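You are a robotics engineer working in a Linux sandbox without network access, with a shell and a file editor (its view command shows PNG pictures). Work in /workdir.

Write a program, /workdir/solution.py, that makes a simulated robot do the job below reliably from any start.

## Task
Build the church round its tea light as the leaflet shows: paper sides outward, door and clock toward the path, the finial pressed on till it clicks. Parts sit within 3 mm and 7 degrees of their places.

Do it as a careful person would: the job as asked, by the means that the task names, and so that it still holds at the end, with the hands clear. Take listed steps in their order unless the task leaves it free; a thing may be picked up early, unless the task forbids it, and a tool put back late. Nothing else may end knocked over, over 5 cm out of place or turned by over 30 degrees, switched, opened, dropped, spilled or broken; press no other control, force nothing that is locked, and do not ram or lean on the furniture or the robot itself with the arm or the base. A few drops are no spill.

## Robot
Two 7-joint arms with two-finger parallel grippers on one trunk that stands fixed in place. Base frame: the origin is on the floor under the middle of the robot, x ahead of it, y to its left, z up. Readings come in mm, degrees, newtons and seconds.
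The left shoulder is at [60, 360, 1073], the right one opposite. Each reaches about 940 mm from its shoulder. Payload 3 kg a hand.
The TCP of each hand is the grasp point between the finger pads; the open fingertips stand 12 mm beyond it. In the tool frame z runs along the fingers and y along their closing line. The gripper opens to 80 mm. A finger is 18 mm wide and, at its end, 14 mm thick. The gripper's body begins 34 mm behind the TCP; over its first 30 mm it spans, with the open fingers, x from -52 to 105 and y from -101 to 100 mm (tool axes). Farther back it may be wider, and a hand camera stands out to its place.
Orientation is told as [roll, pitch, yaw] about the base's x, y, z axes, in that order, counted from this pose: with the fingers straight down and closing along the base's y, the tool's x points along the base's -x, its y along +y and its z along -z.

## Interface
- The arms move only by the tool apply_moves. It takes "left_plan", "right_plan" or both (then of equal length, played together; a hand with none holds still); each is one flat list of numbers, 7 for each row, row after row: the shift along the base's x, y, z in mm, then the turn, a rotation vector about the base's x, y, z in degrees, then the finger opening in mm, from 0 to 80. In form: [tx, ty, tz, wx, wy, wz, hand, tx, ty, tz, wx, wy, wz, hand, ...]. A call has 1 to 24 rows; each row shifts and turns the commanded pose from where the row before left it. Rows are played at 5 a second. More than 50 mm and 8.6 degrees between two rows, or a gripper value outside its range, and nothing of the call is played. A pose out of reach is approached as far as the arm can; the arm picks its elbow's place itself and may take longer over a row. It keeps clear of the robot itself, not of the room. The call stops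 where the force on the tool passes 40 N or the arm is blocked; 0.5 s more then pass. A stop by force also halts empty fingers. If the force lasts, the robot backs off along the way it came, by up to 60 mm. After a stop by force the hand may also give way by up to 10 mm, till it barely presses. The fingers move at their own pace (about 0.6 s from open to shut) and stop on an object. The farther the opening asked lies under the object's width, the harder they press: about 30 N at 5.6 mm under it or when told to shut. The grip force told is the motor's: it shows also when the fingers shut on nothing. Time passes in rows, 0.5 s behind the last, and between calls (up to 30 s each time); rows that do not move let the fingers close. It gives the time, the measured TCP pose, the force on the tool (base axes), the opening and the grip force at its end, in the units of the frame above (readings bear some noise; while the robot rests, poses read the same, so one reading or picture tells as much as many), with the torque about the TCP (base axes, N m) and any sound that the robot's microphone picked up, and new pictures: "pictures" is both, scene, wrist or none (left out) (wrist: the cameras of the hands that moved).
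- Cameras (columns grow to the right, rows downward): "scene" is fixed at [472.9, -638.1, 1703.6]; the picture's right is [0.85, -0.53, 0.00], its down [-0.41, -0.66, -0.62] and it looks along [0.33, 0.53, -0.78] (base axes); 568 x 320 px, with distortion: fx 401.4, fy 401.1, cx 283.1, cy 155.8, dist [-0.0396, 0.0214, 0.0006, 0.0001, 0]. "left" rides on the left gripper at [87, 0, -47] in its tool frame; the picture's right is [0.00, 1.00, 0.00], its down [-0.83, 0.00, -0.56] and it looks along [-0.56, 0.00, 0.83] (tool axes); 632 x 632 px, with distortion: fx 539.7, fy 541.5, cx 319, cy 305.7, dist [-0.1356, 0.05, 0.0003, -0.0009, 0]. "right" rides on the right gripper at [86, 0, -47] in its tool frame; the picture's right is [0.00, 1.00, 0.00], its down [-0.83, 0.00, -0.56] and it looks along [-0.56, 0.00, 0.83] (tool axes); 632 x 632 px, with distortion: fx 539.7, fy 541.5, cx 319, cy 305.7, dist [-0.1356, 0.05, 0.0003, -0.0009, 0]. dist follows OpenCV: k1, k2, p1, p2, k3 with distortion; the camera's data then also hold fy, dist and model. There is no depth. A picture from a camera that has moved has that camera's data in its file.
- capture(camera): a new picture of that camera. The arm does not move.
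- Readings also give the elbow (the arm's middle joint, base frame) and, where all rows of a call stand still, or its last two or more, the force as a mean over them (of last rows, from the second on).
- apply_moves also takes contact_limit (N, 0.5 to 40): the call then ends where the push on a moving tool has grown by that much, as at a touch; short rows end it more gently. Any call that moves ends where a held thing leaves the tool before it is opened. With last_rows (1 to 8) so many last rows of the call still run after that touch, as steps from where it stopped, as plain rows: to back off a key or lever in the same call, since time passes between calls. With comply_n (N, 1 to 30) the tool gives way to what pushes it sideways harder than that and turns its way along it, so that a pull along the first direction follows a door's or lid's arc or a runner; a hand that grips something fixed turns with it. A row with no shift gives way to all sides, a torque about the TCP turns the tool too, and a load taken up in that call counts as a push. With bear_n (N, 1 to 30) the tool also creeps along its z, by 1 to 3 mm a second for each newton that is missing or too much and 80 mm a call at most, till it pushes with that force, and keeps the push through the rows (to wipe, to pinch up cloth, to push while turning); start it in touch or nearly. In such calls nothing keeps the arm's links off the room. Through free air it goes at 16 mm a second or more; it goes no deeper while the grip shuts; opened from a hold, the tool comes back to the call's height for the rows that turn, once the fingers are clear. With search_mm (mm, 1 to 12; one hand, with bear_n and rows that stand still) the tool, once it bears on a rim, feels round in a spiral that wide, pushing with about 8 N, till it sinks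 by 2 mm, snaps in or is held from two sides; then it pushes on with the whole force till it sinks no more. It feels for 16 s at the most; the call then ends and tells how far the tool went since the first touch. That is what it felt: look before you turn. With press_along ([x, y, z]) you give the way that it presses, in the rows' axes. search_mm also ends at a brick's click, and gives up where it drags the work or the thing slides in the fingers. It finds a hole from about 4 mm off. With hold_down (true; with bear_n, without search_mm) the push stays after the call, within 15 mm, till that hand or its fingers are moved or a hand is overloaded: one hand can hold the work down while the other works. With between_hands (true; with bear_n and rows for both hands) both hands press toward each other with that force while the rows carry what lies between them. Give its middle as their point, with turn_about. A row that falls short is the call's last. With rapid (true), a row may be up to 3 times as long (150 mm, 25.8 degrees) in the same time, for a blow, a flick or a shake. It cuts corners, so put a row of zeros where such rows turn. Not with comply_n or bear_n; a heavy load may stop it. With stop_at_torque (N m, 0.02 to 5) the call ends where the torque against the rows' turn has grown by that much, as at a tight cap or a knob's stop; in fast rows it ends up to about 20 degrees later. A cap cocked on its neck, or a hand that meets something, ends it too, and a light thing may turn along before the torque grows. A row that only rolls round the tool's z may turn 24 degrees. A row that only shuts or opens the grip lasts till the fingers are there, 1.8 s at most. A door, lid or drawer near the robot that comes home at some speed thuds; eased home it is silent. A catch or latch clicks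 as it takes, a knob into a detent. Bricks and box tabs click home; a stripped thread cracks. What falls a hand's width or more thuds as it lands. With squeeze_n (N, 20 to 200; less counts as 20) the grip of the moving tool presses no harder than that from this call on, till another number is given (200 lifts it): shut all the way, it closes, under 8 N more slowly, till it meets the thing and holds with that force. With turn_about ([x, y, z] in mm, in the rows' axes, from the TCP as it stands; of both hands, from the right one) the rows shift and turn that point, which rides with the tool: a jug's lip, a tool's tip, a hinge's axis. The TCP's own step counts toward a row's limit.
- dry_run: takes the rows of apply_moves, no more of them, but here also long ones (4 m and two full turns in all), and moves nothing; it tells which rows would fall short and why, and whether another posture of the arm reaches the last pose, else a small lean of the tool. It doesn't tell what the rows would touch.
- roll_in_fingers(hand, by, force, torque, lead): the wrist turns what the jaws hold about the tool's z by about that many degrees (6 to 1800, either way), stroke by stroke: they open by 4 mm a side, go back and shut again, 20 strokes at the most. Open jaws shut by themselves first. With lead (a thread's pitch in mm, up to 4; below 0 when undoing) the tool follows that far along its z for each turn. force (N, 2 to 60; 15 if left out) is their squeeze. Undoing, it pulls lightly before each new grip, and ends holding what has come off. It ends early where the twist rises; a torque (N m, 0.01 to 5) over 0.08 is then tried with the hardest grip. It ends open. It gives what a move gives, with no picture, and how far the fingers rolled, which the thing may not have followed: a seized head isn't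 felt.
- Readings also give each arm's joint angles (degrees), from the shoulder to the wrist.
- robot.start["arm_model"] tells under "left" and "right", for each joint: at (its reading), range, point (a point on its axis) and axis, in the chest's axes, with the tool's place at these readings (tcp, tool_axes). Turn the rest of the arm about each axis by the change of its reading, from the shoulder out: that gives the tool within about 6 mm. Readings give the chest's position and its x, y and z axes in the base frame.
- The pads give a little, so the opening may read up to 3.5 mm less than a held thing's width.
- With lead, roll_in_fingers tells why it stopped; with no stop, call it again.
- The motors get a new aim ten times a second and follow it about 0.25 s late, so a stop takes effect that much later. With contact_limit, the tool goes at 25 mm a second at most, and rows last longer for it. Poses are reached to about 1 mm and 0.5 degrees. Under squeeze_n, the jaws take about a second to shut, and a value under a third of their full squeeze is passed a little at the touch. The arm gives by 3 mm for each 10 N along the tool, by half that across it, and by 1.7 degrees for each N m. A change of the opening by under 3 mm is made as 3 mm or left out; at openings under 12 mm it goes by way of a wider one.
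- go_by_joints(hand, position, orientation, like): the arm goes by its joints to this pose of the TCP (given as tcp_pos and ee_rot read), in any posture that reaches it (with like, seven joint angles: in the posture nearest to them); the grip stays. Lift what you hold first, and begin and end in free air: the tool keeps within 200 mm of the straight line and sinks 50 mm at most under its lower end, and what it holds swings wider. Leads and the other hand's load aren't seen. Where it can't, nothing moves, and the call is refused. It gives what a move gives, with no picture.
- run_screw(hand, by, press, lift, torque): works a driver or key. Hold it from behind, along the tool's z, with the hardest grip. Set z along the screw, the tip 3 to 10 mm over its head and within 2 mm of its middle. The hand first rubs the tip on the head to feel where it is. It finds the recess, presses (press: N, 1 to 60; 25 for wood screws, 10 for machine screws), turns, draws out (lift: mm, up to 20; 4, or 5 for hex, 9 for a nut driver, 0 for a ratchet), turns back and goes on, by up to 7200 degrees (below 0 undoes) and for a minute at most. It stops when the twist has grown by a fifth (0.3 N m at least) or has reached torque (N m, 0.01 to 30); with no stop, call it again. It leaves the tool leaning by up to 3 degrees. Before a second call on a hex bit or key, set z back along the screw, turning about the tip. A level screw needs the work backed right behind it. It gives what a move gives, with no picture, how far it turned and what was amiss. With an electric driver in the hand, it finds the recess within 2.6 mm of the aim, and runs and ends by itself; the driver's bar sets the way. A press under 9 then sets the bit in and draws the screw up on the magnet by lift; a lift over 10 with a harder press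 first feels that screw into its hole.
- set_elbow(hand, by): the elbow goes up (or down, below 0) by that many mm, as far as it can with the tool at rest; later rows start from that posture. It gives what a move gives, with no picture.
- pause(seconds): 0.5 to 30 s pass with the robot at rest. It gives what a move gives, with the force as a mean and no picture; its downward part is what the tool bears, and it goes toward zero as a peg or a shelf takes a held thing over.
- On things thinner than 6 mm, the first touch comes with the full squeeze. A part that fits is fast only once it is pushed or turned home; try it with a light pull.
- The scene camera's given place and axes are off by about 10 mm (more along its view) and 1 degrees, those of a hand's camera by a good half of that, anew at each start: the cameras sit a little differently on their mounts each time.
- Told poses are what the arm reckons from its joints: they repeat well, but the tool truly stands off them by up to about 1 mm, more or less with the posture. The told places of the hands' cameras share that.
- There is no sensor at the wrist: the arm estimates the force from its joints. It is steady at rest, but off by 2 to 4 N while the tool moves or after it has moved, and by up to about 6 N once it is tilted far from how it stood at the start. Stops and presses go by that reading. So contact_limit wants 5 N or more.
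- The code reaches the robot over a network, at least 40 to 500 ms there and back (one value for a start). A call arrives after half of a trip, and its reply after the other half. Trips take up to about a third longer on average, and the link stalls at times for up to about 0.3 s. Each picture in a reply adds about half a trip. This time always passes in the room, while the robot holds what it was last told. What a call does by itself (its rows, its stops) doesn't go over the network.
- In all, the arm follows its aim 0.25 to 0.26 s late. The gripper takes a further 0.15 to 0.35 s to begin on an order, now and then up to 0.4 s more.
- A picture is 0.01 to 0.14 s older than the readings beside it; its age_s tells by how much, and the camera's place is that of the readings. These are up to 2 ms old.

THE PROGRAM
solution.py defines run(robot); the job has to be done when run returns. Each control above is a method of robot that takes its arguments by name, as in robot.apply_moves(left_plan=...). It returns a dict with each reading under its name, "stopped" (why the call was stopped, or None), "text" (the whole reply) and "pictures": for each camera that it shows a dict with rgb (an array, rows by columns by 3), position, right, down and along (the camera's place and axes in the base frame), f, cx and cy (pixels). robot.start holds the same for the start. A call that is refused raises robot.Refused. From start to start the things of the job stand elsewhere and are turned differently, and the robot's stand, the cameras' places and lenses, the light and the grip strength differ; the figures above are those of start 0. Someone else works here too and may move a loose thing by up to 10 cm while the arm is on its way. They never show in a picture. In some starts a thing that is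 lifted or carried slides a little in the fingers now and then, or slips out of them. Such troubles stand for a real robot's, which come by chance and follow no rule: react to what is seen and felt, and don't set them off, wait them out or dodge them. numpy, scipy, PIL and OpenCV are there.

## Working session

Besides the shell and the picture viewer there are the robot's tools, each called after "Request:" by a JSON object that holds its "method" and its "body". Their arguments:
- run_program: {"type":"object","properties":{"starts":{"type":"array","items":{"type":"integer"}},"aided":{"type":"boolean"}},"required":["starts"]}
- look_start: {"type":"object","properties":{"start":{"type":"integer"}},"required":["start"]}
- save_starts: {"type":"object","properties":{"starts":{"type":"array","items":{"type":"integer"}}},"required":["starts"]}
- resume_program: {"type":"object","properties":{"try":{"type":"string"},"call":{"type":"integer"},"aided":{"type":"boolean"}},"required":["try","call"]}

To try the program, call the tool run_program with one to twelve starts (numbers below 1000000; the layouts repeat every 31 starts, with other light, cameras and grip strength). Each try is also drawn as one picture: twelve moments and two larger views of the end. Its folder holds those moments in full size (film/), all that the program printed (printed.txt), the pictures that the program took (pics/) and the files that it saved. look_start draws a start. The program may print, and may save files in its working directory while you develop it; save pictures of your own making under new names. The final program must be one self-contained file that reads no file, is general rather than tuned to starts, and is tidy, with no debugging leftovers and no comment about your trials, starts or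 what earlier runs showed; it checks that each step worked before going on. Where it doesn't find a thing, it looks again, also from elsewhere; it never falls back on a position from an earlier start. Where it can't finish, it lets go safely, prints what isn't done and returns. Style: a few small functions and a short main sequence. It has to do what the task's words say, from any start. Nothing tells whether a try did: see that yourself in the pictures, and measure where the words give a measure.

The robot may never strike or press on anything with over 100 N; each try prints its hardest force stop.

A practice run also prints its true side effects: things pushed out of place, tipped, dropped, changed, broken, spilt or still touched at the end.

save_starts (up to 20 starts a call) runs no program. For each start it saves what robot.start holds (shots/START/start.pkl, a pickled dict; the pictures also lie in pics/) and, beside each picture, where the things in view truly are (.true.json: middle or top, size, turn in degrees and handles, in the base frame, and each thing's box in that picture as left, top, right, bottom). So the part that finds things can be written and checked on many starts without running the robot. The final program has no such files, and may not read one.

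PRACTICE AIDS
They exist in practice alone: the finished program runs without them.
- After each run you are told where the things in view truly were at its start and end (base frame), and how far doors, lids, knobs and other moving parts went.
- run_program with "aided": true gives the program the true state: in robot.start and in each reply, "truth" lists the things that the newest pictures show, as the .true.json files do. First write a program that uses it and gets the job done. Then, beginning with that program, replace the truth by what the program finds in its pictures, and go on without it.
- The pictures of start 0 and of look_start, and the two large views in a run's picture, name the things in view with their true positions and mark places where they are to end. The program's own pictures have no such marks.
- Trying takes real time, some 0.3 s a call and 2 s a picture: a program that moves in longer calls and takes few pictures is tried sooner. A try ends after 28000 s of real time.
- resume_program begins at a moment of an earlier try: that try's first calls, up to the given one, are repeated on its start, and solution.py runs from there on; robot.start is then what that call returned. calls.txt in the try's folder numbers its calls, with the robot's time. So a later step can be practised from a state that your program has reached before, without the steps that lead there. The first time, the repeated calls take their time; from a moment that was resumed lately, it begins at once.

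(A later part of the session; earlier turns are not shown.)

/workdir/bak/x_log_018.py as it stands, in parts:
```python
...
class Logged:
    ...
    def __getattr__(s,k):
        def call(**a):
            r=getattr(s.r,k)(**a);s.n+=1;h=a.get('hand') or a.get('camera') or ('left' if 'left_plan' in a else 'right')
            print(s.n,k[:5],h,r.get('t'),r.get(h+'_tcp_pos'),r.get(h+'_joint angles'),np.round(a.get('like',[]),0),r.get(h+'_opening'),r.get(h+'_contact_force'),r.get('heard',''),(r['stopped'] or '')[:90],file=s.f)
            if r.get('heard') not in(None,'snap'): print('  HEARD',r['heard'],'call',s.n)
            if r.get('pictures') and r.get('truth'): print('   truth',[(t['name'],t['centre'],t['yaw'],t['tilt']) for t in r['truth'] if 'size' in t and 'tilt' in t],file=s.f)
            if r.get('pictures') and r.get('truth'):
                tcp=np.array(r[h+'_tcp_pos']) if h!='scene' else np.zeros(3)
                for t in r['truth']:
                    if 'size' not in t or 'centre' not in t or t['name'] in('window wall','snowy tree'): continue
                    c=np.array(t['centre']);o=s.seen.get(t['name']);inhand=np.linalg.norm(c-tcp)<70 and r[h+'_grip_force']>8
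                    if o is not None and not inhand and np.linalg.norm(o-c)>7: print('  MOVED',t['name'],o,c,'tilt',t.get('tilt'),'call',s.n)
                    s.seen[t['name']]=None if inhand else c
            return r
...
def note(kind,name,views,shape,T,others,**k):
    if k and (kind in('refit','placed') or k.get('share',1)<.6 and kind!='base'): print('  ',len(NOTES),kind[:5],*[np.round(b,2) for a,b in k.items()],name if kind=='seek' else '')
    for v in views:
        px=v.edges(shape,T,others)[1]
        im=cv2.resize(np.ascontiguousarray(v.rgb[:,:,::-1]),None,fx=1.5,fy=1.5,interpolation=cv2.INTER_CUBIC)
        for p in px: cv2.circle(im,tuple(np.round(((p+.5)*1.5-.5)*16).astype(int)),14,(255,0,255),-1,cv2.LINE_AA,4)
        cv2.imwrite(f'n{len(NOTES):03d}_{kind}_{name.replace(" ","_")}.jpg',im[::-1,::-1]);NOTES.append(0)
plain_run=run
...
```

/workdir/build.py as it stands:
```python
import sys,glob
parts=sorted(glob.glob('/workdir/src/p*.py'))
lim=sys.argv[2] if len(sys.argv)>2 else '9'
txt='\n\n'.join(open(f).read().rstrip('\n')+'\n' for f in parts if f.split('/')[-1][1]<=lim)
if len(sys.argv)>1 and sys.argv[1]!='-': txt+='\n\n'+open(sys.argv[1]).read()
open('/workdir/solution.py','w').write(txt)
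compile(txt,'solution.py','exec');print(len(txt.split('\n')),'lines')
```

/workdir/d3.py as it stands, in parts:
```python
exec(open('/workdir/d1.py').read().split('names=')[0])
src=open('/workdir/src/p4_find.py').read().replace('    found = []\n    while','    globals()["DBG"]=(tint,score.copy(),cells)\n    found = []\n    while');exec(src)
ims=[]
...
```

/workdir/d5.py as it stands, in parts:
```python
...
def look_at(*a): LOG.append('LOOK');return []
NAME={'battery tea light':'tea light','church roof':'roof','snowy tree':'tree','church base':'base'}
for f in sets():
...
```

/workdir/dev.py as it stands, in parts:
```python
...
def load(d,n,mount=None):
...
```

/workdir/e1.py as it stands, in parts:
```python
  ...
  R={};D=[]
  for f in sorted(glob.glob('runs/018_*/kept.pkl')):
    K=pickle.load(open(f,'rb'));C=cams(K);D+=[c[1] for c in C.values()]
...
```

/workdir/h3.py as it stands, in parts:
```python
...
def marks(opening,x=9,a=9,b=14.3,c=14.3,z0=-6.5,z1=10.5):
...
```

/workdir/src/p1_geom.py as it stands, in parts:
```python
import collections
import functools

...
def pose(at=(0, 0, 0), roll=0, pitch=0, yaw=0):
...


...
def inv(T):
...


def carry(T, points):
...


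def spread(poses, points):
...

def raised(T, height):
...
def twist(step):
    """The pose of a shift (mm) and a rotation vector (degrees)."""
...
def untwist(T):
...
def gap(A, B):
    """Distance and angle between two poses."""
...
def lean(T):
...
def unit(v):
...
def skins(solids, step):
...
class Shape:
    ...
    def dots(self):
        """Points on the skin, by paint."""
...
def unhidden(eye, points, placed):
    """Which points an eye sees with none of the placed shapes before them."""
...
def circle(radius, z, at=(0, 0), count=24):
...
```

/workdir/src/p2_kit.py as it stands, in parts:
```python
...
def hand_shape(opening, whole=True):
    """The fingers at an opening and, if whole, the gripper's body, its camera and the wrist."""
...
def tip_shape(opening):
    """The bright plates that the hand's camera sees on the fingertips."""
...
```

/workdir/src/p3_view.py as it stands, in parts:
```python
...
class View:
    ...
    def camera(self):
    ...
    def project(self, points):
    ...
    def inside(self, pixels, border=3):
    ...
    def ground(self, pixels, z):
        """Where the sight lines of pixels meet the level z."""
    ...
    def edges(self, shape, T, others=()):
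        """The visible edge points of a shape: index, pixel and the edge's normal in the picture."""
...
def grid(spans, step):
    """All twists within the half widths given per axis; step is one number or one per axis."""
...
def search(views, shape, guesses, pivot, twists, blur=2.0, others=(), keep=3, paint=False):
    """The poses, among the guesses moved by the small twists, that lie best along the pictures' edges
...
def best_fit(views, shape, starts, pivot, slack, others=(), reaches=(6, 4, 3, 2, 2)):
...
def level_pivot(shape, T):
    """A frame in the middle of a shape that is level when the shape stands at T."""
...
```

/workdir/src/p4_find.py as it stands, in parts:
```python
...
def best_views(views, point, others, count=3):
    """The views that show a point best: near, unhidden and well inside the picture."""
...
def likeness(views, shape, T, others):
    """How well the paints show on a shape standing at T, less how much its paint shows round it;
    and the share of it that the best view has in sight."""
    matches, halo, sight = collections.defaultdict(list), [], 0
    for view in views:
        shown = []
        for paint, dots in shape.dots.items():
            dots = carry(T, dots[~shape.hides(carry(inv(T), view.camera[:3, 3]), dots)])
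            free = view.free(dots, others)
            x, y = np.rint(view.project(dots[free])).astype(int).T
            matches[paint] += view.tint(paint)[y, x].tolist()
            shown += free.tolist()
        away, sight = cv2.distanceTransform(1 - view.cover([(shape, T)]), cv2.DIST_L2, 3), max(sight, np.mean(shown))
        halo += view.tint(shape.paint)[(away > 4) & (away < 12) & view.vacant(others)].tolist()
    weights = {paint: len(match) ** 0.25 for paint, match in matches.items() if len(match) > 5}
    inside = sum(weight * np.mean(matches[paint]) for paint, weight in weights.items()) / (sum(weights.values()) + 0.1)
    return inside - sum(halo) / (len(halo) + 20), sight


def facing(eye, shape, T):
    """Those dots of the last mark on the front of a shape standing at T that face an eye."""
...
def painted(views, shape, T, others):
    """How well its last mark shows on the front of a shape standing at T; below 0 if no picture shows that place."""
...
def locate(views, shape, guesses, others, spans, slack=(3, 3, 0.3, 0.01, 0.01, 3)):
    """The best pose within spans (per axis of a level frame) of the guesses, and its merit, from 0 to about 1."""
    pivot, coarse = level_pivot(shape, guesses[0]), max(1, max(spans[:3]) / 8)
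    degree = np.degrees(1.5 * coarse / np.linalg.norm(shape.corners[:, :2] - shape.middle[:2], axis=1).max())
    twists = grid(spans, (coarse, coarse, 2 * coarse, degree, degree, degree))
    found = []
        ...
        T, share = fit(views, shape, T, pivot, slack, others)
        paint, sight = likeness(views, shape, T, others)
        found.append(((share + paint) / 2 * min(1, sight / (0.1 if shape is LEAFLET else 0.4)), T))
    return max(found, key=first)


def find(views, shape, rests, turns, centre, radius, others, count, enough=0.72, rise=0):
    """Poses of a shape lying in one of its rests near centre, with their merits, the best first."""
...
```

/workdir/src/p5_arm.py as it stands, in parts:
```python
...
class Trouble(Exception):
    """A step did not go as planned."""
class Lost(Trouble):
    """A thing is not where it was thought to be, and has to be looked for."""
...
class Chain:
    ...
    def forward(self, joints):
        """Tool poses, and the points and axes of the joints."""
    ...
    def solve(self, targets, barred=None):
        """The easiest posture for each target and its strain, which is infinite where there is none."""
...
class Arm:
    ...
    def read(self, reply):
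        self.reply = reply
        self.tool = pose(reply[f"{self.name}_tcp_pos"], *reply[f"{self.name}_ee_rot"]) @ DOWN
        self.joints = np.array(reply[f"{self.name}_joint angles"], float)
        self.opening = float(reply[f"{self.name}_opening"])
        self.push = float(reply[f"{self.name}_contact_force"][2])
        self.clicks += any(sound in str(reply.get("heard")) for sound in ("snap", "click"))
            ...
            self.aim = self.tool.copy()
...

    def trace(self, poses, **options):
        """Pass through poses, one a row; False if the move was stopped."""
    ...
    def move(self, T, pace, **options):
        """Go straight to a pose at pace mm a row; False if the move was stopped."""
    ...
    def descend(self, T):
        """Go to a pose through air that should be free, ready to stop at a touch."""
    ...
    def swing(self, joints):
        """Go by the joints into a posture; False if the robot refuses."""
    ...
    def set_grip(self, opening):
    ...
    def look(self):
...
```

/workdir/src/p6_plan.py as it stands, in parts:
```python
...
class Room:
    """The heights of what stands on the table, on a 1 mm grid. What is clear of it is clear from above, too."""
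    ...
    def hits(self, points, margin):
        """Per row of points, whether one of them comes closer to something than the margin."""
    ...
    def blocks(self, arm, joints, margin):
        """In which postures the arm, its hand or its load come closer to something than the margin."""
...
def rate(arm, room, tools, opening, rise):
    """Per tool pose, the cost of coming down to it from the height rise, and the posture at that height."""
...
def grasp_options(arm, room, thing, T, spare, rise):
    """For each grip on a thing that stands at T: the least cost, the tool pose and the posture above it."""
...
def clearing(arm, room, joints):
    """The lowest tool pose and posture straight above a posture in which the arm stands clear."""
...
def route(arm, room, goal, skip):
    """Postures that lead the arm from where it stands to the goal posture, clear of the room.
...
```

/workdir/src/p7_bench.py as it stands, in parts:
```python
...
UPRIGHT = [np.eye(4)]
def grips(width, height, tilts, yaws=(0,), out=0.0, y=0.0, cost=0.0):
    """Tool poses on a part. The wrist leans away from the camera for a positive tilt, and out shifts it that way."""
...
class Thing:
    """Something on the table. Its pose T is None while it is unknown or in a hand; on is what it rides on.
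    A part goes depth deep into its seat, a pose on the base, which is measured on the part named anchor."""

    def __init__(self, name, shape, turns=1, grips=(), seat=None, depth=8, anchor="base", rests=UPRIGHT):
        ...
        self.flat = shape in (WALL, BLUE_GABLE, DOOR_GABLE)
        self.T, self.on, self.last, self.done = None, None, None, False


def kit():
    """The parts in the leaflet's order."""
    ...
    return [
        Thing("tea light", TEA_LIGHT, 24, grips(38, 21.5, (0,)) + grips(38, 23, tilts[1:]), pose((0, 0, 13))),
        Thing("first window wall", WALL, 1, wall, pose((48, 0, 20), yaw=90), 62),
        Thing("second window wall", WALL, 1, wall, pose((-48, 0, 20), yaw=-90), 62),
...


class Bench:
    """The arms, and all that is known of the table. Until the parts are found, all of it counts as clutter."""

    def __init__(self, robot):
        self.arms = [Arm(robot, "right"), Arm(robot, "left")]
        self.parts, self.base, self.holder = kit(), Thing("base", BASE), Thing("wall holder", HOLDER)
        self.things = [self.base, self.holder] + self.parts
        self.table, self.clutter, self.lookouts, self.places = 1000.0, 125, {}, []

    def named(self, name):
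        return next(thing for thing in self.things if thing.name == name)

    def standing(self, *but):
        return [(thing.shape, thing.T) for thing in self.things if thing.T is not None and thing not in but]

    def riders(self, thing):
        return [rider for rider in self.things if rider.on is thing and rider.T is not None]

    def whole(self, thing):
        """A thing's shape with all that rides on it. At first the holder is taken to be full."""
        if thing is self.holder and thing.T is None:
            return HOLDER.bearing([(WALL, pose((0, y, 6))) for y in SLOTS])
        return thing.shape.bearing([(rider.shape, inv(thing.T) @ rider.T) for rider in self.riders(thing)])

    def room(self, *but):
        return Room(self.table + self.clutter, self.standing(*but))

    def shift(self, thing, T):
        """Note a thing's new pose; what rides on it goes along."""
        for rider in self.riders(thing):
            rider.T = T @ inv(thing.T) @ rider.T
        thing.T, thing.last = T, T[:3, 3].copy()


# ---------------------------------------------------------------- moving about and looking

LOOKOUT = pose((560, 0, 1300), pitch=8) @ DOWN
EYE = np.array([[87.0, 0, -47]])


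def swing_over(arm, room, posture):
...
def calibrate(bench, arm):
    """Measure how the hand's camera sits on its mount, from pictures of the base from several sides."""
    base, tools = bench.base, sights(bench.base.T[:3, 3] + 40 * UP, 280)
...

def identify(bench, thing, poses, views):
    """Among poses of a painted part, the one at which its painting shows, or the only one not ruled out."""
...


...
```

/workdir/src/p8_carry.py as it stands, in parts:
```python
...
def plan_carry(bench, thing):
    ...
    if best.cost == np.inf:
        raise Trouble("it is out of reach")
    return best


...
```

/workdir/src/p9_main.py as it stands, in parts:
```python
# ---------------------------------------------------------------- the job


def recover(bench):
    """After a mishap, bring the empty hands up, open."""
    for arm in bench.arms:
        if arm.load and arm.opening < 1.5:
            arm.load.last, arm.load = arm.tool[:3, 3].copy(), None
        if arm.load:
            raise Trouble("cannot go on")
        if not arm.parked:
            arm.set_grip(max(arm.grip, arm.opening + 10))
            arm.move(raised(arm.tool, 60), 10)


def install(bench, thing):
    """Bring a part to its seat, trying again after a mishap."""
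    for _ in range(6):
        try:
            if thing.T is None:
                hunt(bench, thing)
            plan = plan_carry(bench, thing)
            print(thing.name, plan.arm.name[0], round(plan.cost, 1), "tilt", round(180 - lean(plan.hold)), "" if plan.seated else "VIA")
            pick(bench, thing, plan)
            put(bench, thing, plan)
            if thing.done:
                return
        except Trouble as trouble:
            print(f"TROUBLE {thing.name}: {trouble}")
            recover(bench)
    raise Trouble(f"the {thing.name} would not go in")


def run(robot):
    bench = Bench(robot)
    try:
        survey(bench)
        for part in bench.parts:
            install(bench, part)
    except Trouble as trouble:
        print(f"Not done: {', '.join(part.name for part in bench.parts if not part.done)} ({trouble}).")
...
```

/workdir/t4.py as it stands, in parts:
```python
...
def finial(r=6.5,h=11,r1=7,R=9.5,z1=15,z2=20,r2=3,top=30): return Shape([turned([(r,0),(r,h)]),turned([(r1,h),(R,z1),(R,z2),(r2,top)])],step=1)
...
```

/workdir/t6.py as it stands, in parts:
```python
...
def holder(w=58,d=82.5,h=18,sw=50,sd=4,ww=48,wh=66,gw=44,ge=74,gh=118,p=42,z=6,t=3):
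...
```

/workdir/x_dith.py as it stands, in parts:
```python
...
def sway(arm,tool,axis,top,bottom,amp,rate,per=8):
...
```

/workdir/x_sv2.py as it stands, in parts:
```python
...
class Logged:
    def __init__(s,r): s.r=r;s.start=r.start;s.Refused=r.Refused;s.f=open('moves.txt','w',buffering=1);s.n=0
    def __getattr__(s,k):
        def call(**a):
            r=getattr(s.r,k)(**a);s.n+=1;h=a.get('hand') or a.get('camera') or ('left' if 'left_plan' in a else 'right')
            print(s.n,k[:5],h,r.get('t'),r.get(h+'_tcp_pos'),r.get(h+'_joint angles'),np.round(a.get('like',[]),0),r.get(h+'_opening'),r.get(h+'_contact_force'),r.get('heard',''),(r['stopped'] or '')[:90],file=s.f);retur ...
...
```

```bash
cd /workdir && python3 - <<'E'
def sub(f,a,b,n=1):
    s=open(f).read(); assert s.count(a)>=1,(f,a); s=s.replace(a,b) if n==0 else s.replace(a,b,n); open(f,'w').write(s)
f='src/p4_find.py'
sub(f,'''    """How well the paints show on a shape standing at T, less how much its paint shows round it;
    and the share of it that the best view has in sight."""''','''    """How well the paints show on a shape standing at T, how much its paint shows round it,
    and the share of it that the best view has in sight."""''')
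sub(f,'''    inside = sum(weight * np.mean(matches[paint]) for paint, weight in weights.items()) / (sum(weights.values()) + 0.1)
    return inside - sum(halo) / (len(halo) + 20), sight''','''    inside = sum(weight * np.mean(matches[paint]) for paint, weight in weights.items())
    return inside / (sum(weights.values()) + 0.1), sum(halo) / (len(halo) + 20), sight''')
sub(f,'''        paint, sight = likeness(views, shape, T, others)
        found.append(((share + paint) / 2 *''','''        paint, halo, sight = likeness(views, shape, T, others)
        found.append(((share + paint - halo) / 2 *''')
f='src/p7_bench.py'
s=open(f).read()
head=s[:s.index('class Bench:')]
head=head.replace('''    """Something on the table. Its pose T is None while it is unknown or in a hand; on is what it rides on.
    A part goes depth deep into its seat, a pose on the base, which is measured on the part named anchor."""''','''    """Something on the table. Its pose T is None while it is unknown or in a hand; on is what it rides on.
    A part goes depth deep into its seat, a pose on the base, which is measured on the thing named anchor."""''')
head=head.replace('''        self.T, self.on, self.last, self.done = None, None, None, False
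''','''        self.T, self.on, self.last, self.lost, self.done, self.misses = None, None, None, False, False, 0
''')
body='''class Bench:
    """The arms, and all that is known of the table."""

    def __init__(self, robot):
        self.arms = [Arm(robot, "right"), Arm(robot, "left")]
        self.parts, self.base, self.holder = kit(), Thing("base", BASE), Thing("wall holder", HOLDER)
        self.things = [self.base, self.holder] + self.parts
        self.table, self.lookouts, self.places = 1000.0, {}, []

    def named(self, name):
        return next(thing for thing in self.things if thing.name == name)

    def other(self, arm):
        return self.arms[arm is self.arms[0]]

    def standing(self, *but):
        return [(thing.shape, thing.T) for thing in self.things if thing.T is not None and thing not in but]

    def around(self, *but):
        """All that may hide something in a picture."""
        return self.standing(*but) + [(arm.load.shape, arm.tool @ arm.hold) for arm in self.arms if arm.load]

    def riders(self, thing):
        return [rider for rider in self.things if rider.on is thing and rider.T is not None]

    def whole(self, thing):
        """A thing's shape with all that rides on it. At first the holder is taken to be full."""
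        if thing is self.holder and thing.T is None:
            return HOLDER.bearing([(WALL, pose((0, y, 6))) for y in SLOTS])
        return thing.shape.bearing([(rider.shape, inv(thing.T) @ rider.T) for rider in self.riders(thing)])

    def room(self, *but):
        return Room(self.table, self.standing(*but))

    def airspace(self):
        """The room for travel, in which the whole table counts as crowded with things of unknown place."""
        return Room(self.table + 125, self.standing())

    def shift(self, thing, T):
        """Note a thing's new pose; what rides on it goes along."""
        for rider in self.riders(thing):
            rider.T = T @ inv(thing.T) @ rider.T
        thing.T, thing.last, thing.lost = T, carry(T, thing.shape.middle), False


# ---------------------------------------------------------------- moving about and looking

LOOKOUT = pose((560, 0, 1300), pitch=8) @ DOWN
EYE = np.array([[87.0, 0, -47]])


def posture_of(arm, tool):
    return arm.chain.solve(tool[None])[0][0]


def swing_over(arm, room, posture):
    """Go up till the hand is clear, swing over, and come down into the posture."""
    above = clearing(arm, room, arm.joints)[0][2, 3] - arm.chain.forward(arm.joints[None])[0][0, 2, 3]
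    if above > 1:
        arm.go(raised(arm.aim, above))
    over = clearing(arm, room, posture)[1]
    if not any(all(arm.swing(step) for step in route(arm, room, over, skip)) for skip in range(0, 24, 3)):
        raise Trouble(f"the {arm.name} arm found no way")
    goal = arm.chain.forward(posture[None])[0][0]
    if gap(arm.tool, goal)[0] > 4:
        arm.descend(goal)


def park(bench, arm):
    if not arm.parked:
        swing_over(arm, bench.airspace(), posture_of(arm, pose((330, arm.side * 520, 1300)) @ DOWN))
        arm.parked = True


def travel(bench, arm, posture):
    """Bring one arm into a posture, with the other one out of its way."""
    park(bench, bench.other(arm))
    arm.parked = False
    swing_over(arm, bench.airspace(), posture)


def look_along(bench, bearing):
    """The picture from high up along a bearing, in degrees from straight ahead."""
    if bearing not in bench.lookouts:
        arm = bench.arms[bearing > 0]
        travel(bench, arm, posture_of(arm, pose(yaw=bearing) @ LOOKOUT))
        bench.lookouts[bearing] = arm.look()
    return bench.lookouts[bearing]


def sights(point, distance, tilts=(0, -25, 25), yaws=range(0, 360, 20)):
    """Tool poses from which the hand's camera looks at a point."""
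    back = pose((0.56 * distance - 87, 0, 47 - 0.83 * distance))
    return np.array([pose(point, 0, tilt, yaw) @ DOWN @ back for tilt in tilts for yaw in yaws])


def look_at(bench, point, distance, worth):
    """A picture of a point, from the place in reach that the function worth rates best; none if there is none."""
    tools, room, options = sights(point, distance), bench.airspace(), []
    worths = np.array([worth(eye) for eye in spread(tools, EYE)[:, 0]])
    for arm in (arm for arm in bench.arms if arm.calibrated):
        cost, postures = rate(arm, room, tools, 80, 0)
        cost += arm.parked + 3 * bool(arm.load) - 6 * worths + np.where(room.blocks(arm, postures, 12), np.inf, 0)
        options.append((cost.min(), arm, postures[cost.argmin()]))
    cost, arm, posture = min(options, key=first)
    if cost == np.inf:
        return []
    travel(bench, arm, posture)
    return [arm.look()]


def look_from(bench, side, point, distance):
    return look_at(bench, point, distance, lambda eye: unit(eye - point) @ unit(side))


def slant(point):
    """The side from which the robot sees a point at half a right angle."""
    return UP - unit(point * [1, 1, 0])


# ---------------------------------------------------------------- the survey

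TIP = np.array([10.0, 0, 3])


def find_base(bench):
    for bearing in (-8, -28, -48, -68, 8, 28, 48, 68):
        view = look_along(bench, bearing)
        middle = view.ground([view.centre], 900)[0]
        for level in (0, 30, -30, 60, -60):
            for merit, T in find([view], BASE, UPRIGHT, 1, middle + level * UP, 300, [], 1, rise=15):
                note("base", "base", [view], BASE, T, [], share=merit)
                if merit > 0.6 and view.inside(view.project(T[None, :3, 3]), 130)[0]:
                    bench.base.T, bench.table = T, T[2, 3]
                    return
    raise Trouble("the church's base is nowhere to be seen")


def find_leaflets(bench, views):
    """Note the boards that stand behind the work, leaning away from the robot."""
    centre = bench.base.T[:3, 3]
    bench.things = [thing for thing in bench.things if thing.shape is not LEAFLET]
    for merit, T in find(views, LEAFLET, UPRIGHT, 1, centre, 700, bench.standing(), 5, 1):
        away = unit(T[:2, 3] - centre[:2]) + unit(T[:2, 3])
        if merit > 0.4 and T[:2, 1] @ unit(away) > 0.7:
            bench.things.append(Thing("leaflet", LEAFLET))
            bench.things[-1].T = T


def base_in(view, T):
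    """The base's pose in the frame of a camera that has not been measured yet."""
    pivot, twists = pose(BASE.middle), grid((25, 25, 20, 0, 0, 3), (2.5, 2.5, 4, 1, 1, 1.5))
    starts = search([view], BASE, [T], pivot, twists, 3)
    T, share = best_fit([view], BASE, starts, pivot, (3, 3, 3, 1, 1, 1), (), (8, 6, 4, 3, 2, 2))
    note("cal", "base", [view], BASE, T, [], share=share)
    return inv(view.camera) @ T


def tips_in(view, opening):
    """The point between the fingertips in the camera's frame, and the share of their edges that was found."""
    shape, view.blinds = tip_shape(opening), []
    starts = search([view], shape, [view.tool], pose(TIP), grid((3, 3, 3, 0, 0, 0), 0.5), 1.5, (), 2)
    T, share = best_fit([view], shape, starts, pose(TIP), (3, 3, 3, 0.2, 0.2, 0.2), (), (4, 3, 2, 2))
    note("tips", "tips", [view], shape, T, [], share=share)
    return carry(inv(view.camera) @ T, TIP), share


def adjust_mount(bench, arm, views, bases, tips):
    """Set the camera's mount and the base's pose so that all that was seen agrees; False if it cannot."""
    def unpack(x):
        return arm.mount @ twist(x[:6]), bench.base.T @ twist(np.r_[x[6:9], 0, 0, x[9]])

    def misses(x):
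        mount, T = unpack(x)
        rows = [untwist(inv(T) @ view.tool @ mount @ seen) * [1, 1, 1, 3, 3, 3] for view, seen in zip(views, bases)]
        rows += [2 * (carry(mount, tip) - TIP) for tip in tips]
        return np.concatenate(rows + [x[:6] / 30, [x[8] * bench.other(arm).calibrated]])

    result = least_squares(misses, np.zeros(10), loss="soft_l1")
    note("mount", arm.name, x=result.x, worst=abs(result.fun[:-7]).max())
    if abs(result.fun[:-7]).max() > 3:
        return False
    arm.mount[:], bench.base.T = unpack(result.x)
    bench.table = bench.base.T[2, 3]
    return True


def calibrate(bench, arm):
    """Measure how the hand's camera sits on its mount, on the base from several sides and on the fingertips."""
    tools = sights(bench.base.T[:3, 3] + 40 * UP, 280)
    cost, postures = rate(arm, bench.airspace(), tools, 80, 0)
    if (cost < 2).sum() < 6:
        return
    chosen, views = [cost.argmin()], []
    for _ in range(3):
        apart = np.min([np.linalg.norm((tools - tools[i])[:, :3, :3] * [1, 0, 3], axis=(1, 2)) for i in chosen], 0)
        chosen.append(np.where(cost < 2, apart - 0.3 * cost, -9).argmax())
    arm.set_grip(44)
    for i in sorted(chosen, key=lambda i: postures[i, 6]):
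        travel(bench, arm, postures[i])
        views.append(arm.look())
    bases = [base_in(view, bench.base.T) for view in views]
    if adjust_mount(bench, arm, views, bases, []):
        tips = [tips_in(view, arm.opening) for view in views]
        adjust_mount(bench, arm, views, bases, [tip for tip, share in tips if share > 0.6])
        arm.calibrated = True


def identify(bench, thing, poses, views):
    """Among poses of a painted part, the one at which its painting shows, or the only one not ruled out."""
    others, mark = bench.around(thing), thing.shape.marks[-1]
    for attempt in range(6):
        scores = [painted(views, thing.shape, T, others) for T in poses]
        left = [T for T, score in zip(poses, scores) if not 0 <= score < 0.15]
        note("identify", thing.name, scores=scores)
        if max(scores) > 0.5 or len(left) < 2:
            return left[0] if len(left) == 1 else poses[np.argmax(scores)]
        T = sorted(left, key=lambda T: -T[:2, 1] @ T[:2, 3])[attempt % len(left)]
        views = views + look_at(bench, carry(T, mark.middle), 240 + 25 * attempt, lambda eye: unhidden(
            eye, facing(eye, thing.shape, T), others).sum() / len(thing.shape.dots[mark.paint]))
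    raise Trouble(f"the front of the {thing.name} is not to be seen")


def empty_slots(bench, thing):
    slots = [bench.holder.T @ pose((0, y, 6), yaw=yaw) for y in SLOTS for yaw in (0, 180)]
    return [slot for slot in slots if all(gap(T, slot)[0] > 16 for _, T in bench.standing(thing, bench.holder))]


def seek(bench, thing, views, centre, radius, least):
    """Find a thing in pictures with a least merit, near a point or, for a wall, in the holder."""
    others = bench.around(thing, *bench.riders(thing))
    if thing.flat:
        slot = identify(bench, thing, empty_slots(bench, thing), views)
        near = best_views(views, carry(slot, thing.shape.middle), others)
        merit, T = locate(near, thing.shape, [slot], others, (4, 0, 0, 0, 0, 0), (2, 0.3, 0.3, 0.01, 0.01, 0.3))
        along = (inv(slot) @ T)[0, 3]
        found = [(merit, slot @ pose((along if abs(along) > 2 else 0, 0, 0)))]
    else:
        turns = 4 if thing.shape is CLOCK else len(thing.turns)
        found = find(views, bench.whole(thing), thing.rests, turns, np.r_[centre[:2], bench.table], radius, others, 9)
    note("seek", thing.name, share=found[0][0] if found else 0, rest=[m for m, _ in found[1:2]])
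    merit, T = found[0] if found else (0, None)
    if merit < (0.45 if thing.flat or thing is bench.holder else least):
        thing.last = T[:3, 3] if merit > 0.45 else thing.last
        return False
    if thing.shape is CLOCK:
        T = identify(bench, thing, [T @ pose(yaw=yaw) for yaw in (0, 90, 180, 270)], views)
    bench.shift(thing, T)
    thing.on = bench.holder if thing.flat else None
    return True


def hunt(bench, thing):
    """Look for a thing where it was last, then all round the base."""
    round_base = [(330, 0), (-330, 0), (250, 170), (-250, 170), (450, 100), (-450, 100), (250, -70), (-250, -70)]
    points = [carry(bench.base.T, (x, y, 0)) for x, y in round_base]
    if thing.flat or thing.last is not None:
        last = np.r_[(bench.holder if thing.flat else thing).last[:2], bench.table]
        points = [last] * 2 + sorted(points, key=lambda point: np.linalg.norm(point - last))[:0 if thing.flat else 8]
    for i, point in enumerate(points):
        views = look_from(bench, slant(point) if i % 2 else UP, point, 390)
        if views and seek(bench, thing, views, point, 260, 0.55):
            return
    raise Trouble(f"the {thing.name} is nowhere to be seen")


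def survey(bench):
    """Find the base, measure both cameras on it, and find all the rest."""
    for arm in bench.arms:
        arm.go(raised(arm.tool, LOOKOUT[2, 3] - arm.tool[2, 3]), 30)
    find_base(bench)
    bearing = np.degrees(np.arctan2(bench.base.T[1, 3], bench.base.T[0, 3]))
    views = [look_along(bench, side * b) for side in (-1, 1) for b in range(8, 90, 20) if abs(side * b - bearing) < 38]
    find_leaflets(bench, views)
    for arm in bench.arms[::-1]:
        calibrate(bench, arm)
    if not any(arm.calibrated for arm in bench.arms):
        raise Trouble("no camera could be measured")
    bench.shift(bench.base, bench.base.T)
    find_leaflets(bench, views)
    order = [HOLDER, WALL, DOOR_GABLE, BLUE_GABLE, ROOF, SPIRE, BELFRY, TEA_LIGHT, FINIAL, CLOCK, TREE]
    for thing in sorted([bench.holder] + bench.parts, key=lambda thing: order.index(thing.shape)):
        if not seek(bench, thing, views, bench.base.T[:3, 3], 540, 0.65):
            hunt(bench, thing)
    bench.places = [part.T[:3, 3] for part in bench.parts]


# ---------------------------------------------------------------- measuring anew


def measure(bench, thing, views, span, rise=0):
    """The best pose of a thing within span of where it was, and how well its edges and its paints show there."""
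    shape, pivot, others = thing.shape, level_pivot(thing.shape, thing.T), bench.around(thing)
    if thing is bench.holder:
        shape, others = bench.whole(thing), bench.around(thing, *bench.riders(thing))
    turn = 0 if len(thing.turns) > 4 and lean(thing.T) < 20 else min(2 * span, 40 * span / np.ptp(shape.corners))
    starts = search(views, shape, [thing.T], pivot, grid((span, span, rise, 0, 0, turn), (1, 1, 2, 1, 1, 2)), 2, others)
    T, share = best_fit(views, shape, [thing.T] + starts, pivot, (3, 3, 0.3, 0.01, 0.01, 3), others)
    paint = likeness(views, shape, T, others)[0]
    note("measure", thing.name, views, shape, T, others, share=share, paint=paint, step=gap(thing.T, T))
    return T, share, paint


def refit(bench, thing, views, span, least):
    """Measure a thing anew. It is lost if less than a least share of its edges shows; each miss asks for less."""
    T, share, paint = measure(bench, thing, views, span)
    if (paint if thing.shape is TREE else share) < least * 0.85 ** thing.misses:
        thing.misses += 1
        raise Lost(f"the {thing.name} is not where it was", thing, thing.on or thing)
    bench.shift(thing, T)


def settled(bench, thing, views):
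    """Whether a part stands where it was put. Doubt is met with more pictures."""
    middle, seen = carry(thing.T, thing.shape.middle), []
    outward = unit((middle - bench.base.T[:3, 3]) * [1, 1, 0])
    for side in (slant(middle) + outward, UP + outward, None):
        if views:
            T, share, paint = measure(bench, thing, views, 4, 8)
            if share + paint > 1.1 and gap(T, thing.T)[0] < 3.5:
                return True
            seen.append((share + paint, T))
        views = [] if side is None else look_from(bench, side, middle, 260)
    merit, T = max(seen, key=first, default=(0, thing.T))
    bench.shift(thing, T)
    thing.lost = merit < 1.1
    return False
'''
open(f,'w').write(head+body)

open('src/p8_carry.py','w').write('''# ---------------------------------------------------------------- planning a carry

Pick = collections.namedtuple("Pick", "arm grip start posture")
Put = collections.namedtuple("Put", "end posture seated")
PICK_RISE = 65


def spare_room(thing):
    """How far each open finger keeps from a part."""
    return 5 if thing.flat else 8


def depth_of(thing, seated):
    return thing.depth if seated else 12 * thing.flat


def best_carry(bench, room, thing, start, end, seated):
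    """The easiest way to take a part from one pose to another in one grip: its cost, the pick and the put."""
    best = (np.inf, None, None)
    for arm in (arm for arm in bench.arms if arm.calibrated):
        picks, pick_tools, pick_postures = grasp_options(arm, room, thing, start, spare_room(thing), PICK_RISE)
        if picks.min() < best[0]:
            puts, put_tools, put_postures = grasp_options(arm, room, thing, end, 3.5, depth_of(thing, seated) + 15)
            cost = picks + puts + [grip.cost for grip in thing.grips]
            i = cost.argmin()
            hold = inv(thing.grips[i].pose)
            best = min(best, (cost[i], Pick(arm, thing.grips[i], pick_tools[i] @ hold, pick_postures[i]),
                              Put(put_tools[i] @ hold, put_postures[i], seated)), key=first)
    return best


def stands(bench, room, thing):
    """Free places where a part can be stood: for a wall in the holder, else where the kit lay."""
    if thing.flat:
        return empty_slots(bench, thing)
    places = [(a + b) / 2 for a in bench.places for b in bench.places if np.linalg.norm(a - b) < 200]
    places = {tuple(np.rint(place[:2] / 35)): np.r_[place[:2], bench.table] for place in places}.values()
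    yaws = [0] if len(thing.turns) > 4 else range(0, 360 // len(thing.turns), 45)
    poses = np.array([pose(place, yaw=yaw) for place in places for yaw in yaws])
    return list(poses[~room.hits(spread(raised(poses, 11), skins(thing.shape.solids, 8)), 14)])


def plan_carry(bench, thing):
    """A pick and a put that bring a part to its seat or, where no one grip serves both ends, to a stand on the way."""
    room, seat = bench.room(thing), bench.base.T @ thing.seat
    best = best_carry(bench, room, thing, thing.T, seat, True)
    options = [] if best[0] < np.inf else stands(bench, room, thing)
    for tried, stand in enumerate(sorted(options, key=lambda T: gap(T, thing.T)[0] + gap(T, seat)[0])):
        onward = best_carry(bench, room, thing, stand, seat, True)[0]
        if onward < best[0]:
            cost, pick_plan, put_plan = best_carry(bench, room, thing, thing.T, stand, False)
            best = min(best, (cost + onward, pick_plan, put_plan), key=first)
        if best[0] < 2 + tried / 2:
            break
    if best[0] == np.inf:
        raise Trouble("it is out of reach")
    note("plan", thing.name, arm=best[1].arm.name, cost=best[0], tilt=180 - lean(best[1].grip.pose), via=not best[2].seated)
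    return best[1:]


def plan_put(bench, arm, seated):
    """A put for the load as it is held now: into its seat, if that is asked for and in reach, else on a stand."""
    thing, room = arm.load, bench.room()
    ends = [bench.base.T @ thing.seat] if seated else stands(bench, room, thing)
    ends = (np.reshape(ends, (-1, 1, 4, 4)) @ thing.turns).reshape(-1, 4, 4)
    cost, postures = rate(arm, room, ends @ inv(arm.hold), arm.opening + 7, depth_of(thing, seated) + 15)
    cost += np.linalg.norm(ends[:, :3, 3] - thing.last, axis=1) / 100
    note("replan", thing.name, cost=cost.min(initial=np.inf), via=not seated)
    if cost.min(initial=np.inf) < np.inf:
        return Put(ends[cost.argmin()], postures[cost.argmin()], seated)
    if seated:
        return plan_put(bench, arm, False)
    raise Trouble("there is no place to put it")


# ---------------------------------------------------------------- holding

SHOW = pose((450, 0, 1290)) @ DOWN


def squared(tool, T, hold):
    """How a part that is seen at T sits in the fingers, which let it differ from hold only in the pads' plane."""
    return twist(untwist(inv(tool) @ T @ inv(hold)) * [1, 0, 1, 0, 1, 0]) @ hold


def fit_hold(arm, view, wide):
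    """The hold that best explains a picture of the load, and the share of its edges that was found."""
    shape, pivot, starts = arm.load.shape, inv(arm.hold), [arm.tool @ arm.hold]
    fingers = [(hand_shape(round(arm.opening), False), arm.tool)]
    if wide:
        guesses = [arm.tool @ twist(step) @ arm.hold for step in grid((8, 0, 8, 0, 40, 0), (8, 1, 8, 1, 10, 1))]
        starts += search([view], shape, guesses, pivot, grid((4, 0, 4, 0, 5, 0), (1, 1, 1, 1, 2.5, 1)), 2, fingers, 5)
    T, share = best_fit([view], shape, starts, pivot, (3, 0.5, 3, 0.2, 3, 0.2), fingers)
    note("hold", arm.load.name, [view], shape, T, fingers, share=share, step=untwist(inv(arm.tool) @ T @ pivot)[[0, 2, 4]])
    return squared(arm.tool, T, arm.hold), share


def watch_hold(arm, view):
    """Follow a slight slide of the load by the hand's own camera, which sees walls only edge-on and trees not well."""
    if arm.load.shape is not TREE:
        hold, share = fit_hold(arm, view, False)
        off = max(gap(inv(hold), inv(arm.hold)))
        if share < 0.3 or off > 5:
            raise Trouble("it has slid in the fingers")
        if share > 0.6 and off > 1 and not arm.load.flat:
            arm.hold = hold


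def measure_hold(bench, arm):
    """Measure how the load sits in the fingers; a wall or a tree is shown to the other hand's camera."""
    watcher = bench.other(arm)
    if watcher.calibrated and (arm.load.flat or arm.load.shape is TREE):
        travel(bench, arm, posture_of(arm, SHOW))
        sight = sights(carry(arm.tool @ arm.hold, arm.load.shape.middle), 290, [-50], [-90 * watcher.side])[0]
        watcher.parked = False
        swing_over(watcher, bench.airspace(), posture_of(watcher, sight))
        view = watcher.look()
    else:
        view = arm.look()
    hold, share = fit_hold(arm, view, True)
    keep("shown", arm, view, bench)
    if share > 0.4 and max(gap(inv(hold), inv(arm.hold))) > 1.5:
        arm.hold = hold


# ---------------------------------------------------------------- picking and putting

NEAR_MISSES = ((0, 0), (1.3, 0), (-1.3, 0), (0, 1.3), (0, -1.3))


def pick(bench, thing, plan):
    """Measure a part from above, take it and lift it."""
    arm, turn, hold, foot = plan.arm, inv(thing.T) @ plan.start, inv(plan.grip.pose), thing.T[:3, 3]
    if thing.shape is TREE:
        refit(bench, thing, look_from(bench, slant(foot), foot + 25 * UP, 210), 6, 0.4)
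    arm.set_grip(plan.grip.width + 2 * spare_room(thing))
    travel(bench, arm, plan.posture)
    view, from_aside = arm.look(), thing.T
    keep("pick", arm, view, bench, thing)
    refit(bench, bench.holder if thing.on is bench.holder else thing, [view], 10, 0.4 if thing.shape is TREE else 0.7)
    if thing.shape is TREE and gap(from_aside, thing.T)[0] < 7:
        thing.T = from_aside
    tool = thing.T @ turn @ plan.grip.pose
    if not all(arm.move(raised(tool, height), 5, contact_limit=8) for height in (45, 6, 0)):
        raise Lost("the fingers met something", thing, thing.on or thing)
    arm.set_grip(0)
    note("grip", thing.name, opening=arm.opening)
    if not -4 < arm.opening - plan.grip.width < 2:
        raise Lost("the fingers did not close on it", thing, thing.on or thing)
    arm.load, arm.hold, arm.clicks = thing, squared(arm.tool, thing.T @ turn, hold), 0
    thing.T, thing.on = None, None
    arm.go(raised(tool, PICK_RISE), 10)


def lower(arm, tool, depth, sway):
    """Bring the load down, depth deep into its place, swaying at the mouth; gives how far short it came to rest."""
    for height in (9, 5, 3):
        arm.descend(raised(tool, depth + height))
    if sway.any():
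        heights = np.linspace(1.5, -2.5, 24)
        swings = np.sin(np.arange(24) * np.pi / 4) * np.clip(heights + 2.5, 0, 1)
        arm.trace([pose(sway * swing) @ raised(tool, depth + h) for h, swing in zip(heights, swings)], contact_limit=10)
    short = np.inf
    for _ in range(4):
        arm.move(raised(arm.aim, tool[2, 3] - 2.5 - arm.aim[2, 3]), 3, contact_limit=7)
        before, short = short, arm.tool[2, 3] - tool[2, 3]
        note("down", "", at=arm.tool[:3, 3] - tool[:3, 3], push=arm.push, stop=bool(arm.reply["stopped"]))
        if short < 2 or before - short < 0.7:
            break
    return short


def insert(bench, arm, plan):
    """Measure the load's place and lower the load into it, feeling round it on a miss; gives the part's pose."""
    thing, depth = arm.load, depth_of(arm.load, plan.seated)
    anchor = bench.named(thing.anchor) if plan.seated else bench.holder
    place = inv(anchor.T) @ plan.end
    for x, y in NEAR_MISSES[:3 if thing.flat else 5]:
        view = arm.look()
        keep("hover", arm, view, bench)
        watch_hold(arm, view)
        refit(bench, anchor, [view], 4, 0.55)
        end = anchor.T @ place
        tool = end @ pose((x, y, 0)) @ inv(arm.hold)
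        if lower(arm, tool, depth, 1.5 * thing.flat * end[:3, 0]) < min(6, depth - 4.5):
            return end
        arm.go(raised(arm.aim, tool[2, 3] + depth + 15 - arm.aim[2, 3]), 5)
    raise Trouble("it does not go in")


def press(arm, floor):
    """Push down by small steps till there is a click, the push is hard or the tool has sunk to the floor."""
    for _ in range(20):
        if arm.clicks or arm.push > 28 or arm.tool[2, 3] < floor:
            break
        arm.move(raised(arm.aim, -1), 1)
        note("press", "", over=arm.tool[2, 3] - floor, push=arm.push, clicks=arm.clicks)
    arm.move(raised(arm.aim, max(0, arm.push) / 5), 2)


def let_go(arm):
    arm.load = None
    arm.set_grip(arm.opening + 9)
    arm.go(raised(arm.aim, 45), 10)


def put(bench, arm, plan):
    """Bring the load to its seat or to a stand, let it go, and see that it stands there."""
    thing, end = arm.load, plan.end
    travel(bench, arm, plan.posture)
    if plan.seated or thing.flat:
        end = insert(bench, arm, plan)
    else:
        arm.move(raised(end, -5) @ inv(arm.hold), 3, contact_limit=7)
    if thing.shape is FINIAL and plan.seated:
        press(arm, (end @ inv(arm.hold))[2, 3] - 2)
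    bench.shift(thing, end)
    thing.on = bench.base if plan.seated else bench.holder if thing.flat else None
    let_go(arm)
    view = arm.look()
    keep("placed", arm, view, bench, thing)
    if plan.seated:
        thing.done = settled(bench, thing, [view])


def press_home(bench, finial):
    """Press the finial on with the shut fingers, their tips or their sides, till it clicks."""
    ways = [pose((0, 6, 42)) @ DOWN] + [pose((0, 6, 40), pitch=tilt) @ DOWN for tilt in (-90, 90)]
    tools, options = (finial.T @ finial.turns[:, None] @ np.array(ways)).reshape(-1, 4, 4), []
    for arm in (arm for arm in bench.arms if arm.calibrated):
        cost, postures = rate(arm, bench.room(finial), tools, 0, 25)
        options.append((cost.min() + arm.parked, arm, tools[cost.argmin()], postures[cost.argmin()]))
    cost, arm, tool, posture = min(options, key=first)
    if cost == np.inf:
        raise Trouble("its top is out of reach")
    arm.set_grip(0)
    travel(bench, arm, posture)
    arm.move(raised(tool, 1), 2, contact_limit=8)
    press(arm, tool[2, 3] - 3)
    arm.go(raised(arm.aim, 25), 10)
''')

open('src/p9_main.py','w').write('''# ---------------------------------------------------------------- the job


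def back_off(bench):
    """After a mishap, bring the hands up, the empty ones open."""
    for arm in bench.arms:
        if not arm.parked:
            if not arm.load:
                arm.set_grip(max(arm.grip, arm.opening + 10))
            arm.move(raised(arm.aim, 30), 10)


def regain(bench, thing):
    """Find a lost thing: a part on its seat, if it was last seen there, else wherever it is."""
    seat = None if thing.seat is None else bench.base.T @ thing.seat
    if seat is not None and np.linalg.norm((carry(seat, thing.shape.middle) - thing.last)[:2]) < 15:
        bench.shift(thing, seat)
        thing.on, thing.done = bench.base, settled(bench, thing, [])
    if thing.lost:
        thing.on = None if thing.on is bench.base else thing.on
        hunt(bench, thing)


def clicked(bench):
    return any(arm.clicks for arm in bench.arms)


def advance(bench, part, mishaps):
    """Take the next step toward having a part in its seat; mishaps counts those with it so far."""
    loaded = [arm for arm in bench.arms if arm.load]
    lost = [thing for thing in bench.things if thing.lost]
    if lost:
        regain(bench, lost[0])
    elif loaded:
        measure_hold(bench, loaded[0])
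        put(bench, loaded[0], plan_put(bench, loaded[0], loaded[0].load is part and mishaps % 2 == 1))
    elif part.done:
        press_home(bench, part)
    else:
        pick_plan, put_plan = plan_carry(bench, part)
        pick(bench, part, pick_plan)
        put(bench, pick_plan.arm, put_plan)


def undone(bench):
    return [part for part in bench.parts if not part.done or (part.shape is FINIAL and not clicked(bench))]


def build(bench):
    """Seat the parts in their order, trying again after a mishap."""
    steps, mishaps = collections.Counter(), collections.Counter()
    while undone(bench):
        part = undone(bench)[0]
        steps[part] += 1
        try:
            advance(bench, part, mishaps[part])
        except Trouble as trouble:
            note("TROUBLE", part.name, why=str(trouble))
            mishaps[part] += 1
            if mishaps[part] > 6:
                raise Trouble(f"{part.name}: {trouble}") from trouble
            with contextlib.suppress(Lost):
                back_off(bench)
        if steps[part] > 16:
            raise Trouble(f"{part.name}: it does not stay in its place")


def set_down(bench, arm):
    """Lay the load down on a free place where the kit lay."""
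    room = bench.room()
    tools = np.array([pose(np.r_[place[:2], bench.table + 20]) @ DOWN for place in bench.places])
    cost, postures = rate(arm, room, tools, 80, 130)
    if cost.min() < np.inf:
        travel(bench, arm, postures[cost.argmin()])
        arm.move(tools[cost.argmin()], 3, contact_limit=7)
        let_go(arm)


def clear_hands(bench):
    for arm in sorted(bench.arms, key=lambda arm: arm.parked):
        with contextlib.suppress(Trouble):
            if arm.load:
                set_down(bench, arm)
    for arm in bench.arms:
        with contextlib.suppress(Trouble):
            park(bench, arm)


def run(robot):
    bench = Bench(robot)
    try:
        survey(bench)
        build(bench)
    except Trouble as trouble:
        print(f"Not done: {', '.join(part.name for part in undone(bench))} ({trouble}).")
    clear_hands(bench)
''')
sub('src/p1_geom.py','import functools','import contextlib\nimport functools')
E
cat > x_log.py <<'E'
import sys,pickle,time,traceback
sys.stdout=open('log.txt','w',buffering=1)
np.set_printoptions(precision=1,suppress=True,linewidth=200)
NOTES=[];KEPT=[];LAST={}
def keep(when,arm,view,bench,thing=None):
    thing=thing or arm.load
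    KEPT.append(dict(when=when,name=thing.name,n=len(NOTES),pic=dict(rgb=view.rgb,f=view.focal[0],fy=view.focal[1],cx=view.centre[0],cy=view.centre[1],dist=view.dist),vtool=view.tool,mount=view.mount.copy(),
        tool=arm.tool,hold=arm.hold,opening=arm.opening,arm=arm.name,truth=LAST.get('truth'),things=[(t.name,None if t.T is None else t.T.copy()) for t in bench.things]))
    if when in('hover','shown'):
        T=arm.tool@arm.hold;sh=arm.load.shape;m=carry(T,sh.middle)
        c=[t for t in LAST.get('truth',[]) if 'size' in t and abs(t['size'][2]-np.ptp(sh.corners[:,2]))<1.5]
        if c:
            t=min(c,key=lambda t:np.linalg.norm(t['centre']-m))
            if abs(t['centre']-m).max()>2.2 or abs(t['tilt']-lean(T))>1.6: print('  SLID',np.round(t['centre']-m,1),'tilt',t['tilt'],round(lean(T)))
    if when=='placed':
        sh=thing.shape;m=carry(thing.T,sh.middle);c=[t for t in LAST.get('truth',[]) if 'size' in t and abs(t['size'][2]-np.ptp(sh.corners[:,2]))<1.5]
        if c:
            t=min(c,key=lambda t:np.linalg.norm(t['centre']-m))
            if abs(t['centre']-m).max()>2.5 or t['tilt']>2: print('  OFF',np.round(t['centre']-m,1),'tilt',t['tilt'])
class Logged:
    def __init__(s,r): s.r=r;s.start=r.start;s.Refused=r.Refused;s.f=open('moves.txt','w',buffering=1);s.n=0;s.seen={}
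    def __getattr__(s,k):
        def call(**a):
            r=getattr(s.r,k)(**a);s.n+=1;h=a.get('hand') or a.get('camera') or ('left' if 'left_plan' in a else 'right');LAST['n']=s.n
            print(s.n,k[:5],h,r.get('t'),r.get(h+'_tcp_pos'),r.get(h+'_ee_rot'),r.get(h+'_joint angles'),r.get(h+'_opening'),r.get(h+'_contact_force'),r.get('heard',''),(r['stopped'] or '')[:90],file=s.f)
            if r.get('heard'): print('  HEARD',r['heard'],s.n)
            if 'out of reach' in r['text']: print('  REACH',s.n)
            if r.get('pictures') and r.get('truth'):
                LAST['truth']=r['truth']
                print('   truth',[(t['name'],t['centre'],t['yaw'],t['tilt']) for t in r['truth'] if 'size' in t and 'tilt' in t],file=s.f)
                for t in r['truth']:
                    if 'size' not in t or 'centre' not in t or t['name'] in('window wall','snowy tree','leaflet'): continue
                    c=np.array(t['centre']);o=s.seen.get(t['name']);inhand=any(np.linalg.norm(c-r[g+'_tcp_pos'])<70 and r[g+'_grip_force']>8 for g in('left','right'))
                    if o is not None and not inhand and np.linalg.norm(o-c)>7: print('  MOVED',t['name'],o,c,'tilt',t.get('tilt'),'call',s.n)
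                    s.seen[t['name']]=None if inhand else c
            return r
        return call
def fmt(b): return b if isinstance(b,(str,bool)) else np.round(b,1) if np.ndim(b) else round(float(b),2)
def note(kind,name,views=(),shape=None,T=None,others=(),**k):
    if kind in('plan','replan','TROUBLE'): print(kind,name,LAST.get('n'),*[fmt(b) for b in k.values()])
    elif kind not in('base','cal','tips','seek','identify') or (k.get('share',1)<.6 and kind!='base'): print(' ',len(NOTES) if views else '',kind,*[fmt(b) for b in k.values()],name if kind=='seek' else '')
    for v in views:
        px=v.edges(shape,T,others)[1]
        im=cv2.resize(np.ascontiguousarray(v.rgb[:,:,::-1]),None,fx=1.5,fy=1.5,interpolation=cv2.INTER_CUBIC)
        for p in px: cv2.circle(im,tuple(np.round(((p+.5)*1.5-.5)*16).astype(int)),14,(255,0,255),-1,cv2.LINE_AA,4)
        cv2.imwrite(f'n{len(NOTES):03d}_{kind}_{name.replace(" ","_")}.jpg',im[::-1,::-1]);NOTES.append(0)
plain_run=run
def run(robot):
    t0=time.process_time()
    try: plain_run(Logged(robot))
    except Exception: print('CRASH',traceback.format_exc()[-700:])
    print('cpu',round(time.process_time()-t0))
    pickle.dump(KEPT,open('kept.pkl','wb'))
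E
cat > lg.sh <<'E'
for d in "$@"; do echo "== $d"; sed 's/  */ /g; s/\[ /[/g; s/ \]/]/g' runs/$d/log.txt | grep -v "^ mount" | sed 's/ grip / g/; s/ measure / m/; s/ window//; s/ False//; s/ True/!/; s/ hold / h/; s/ down / d/; s/^plan //; s/0\.\([0-9]\)/.\1/g' | cut -c1-200 | awk '/^ /{printf "%s|",$0;next}{printf "\n%s|",$0}'; echo; done
E
python3 build.py x_log.py; df -h /workdir | tail -1; du -sh runs
```

```text
1677 lines
/dev/vda        252G  3.4G   78G   5% /
1.9G	runs
```

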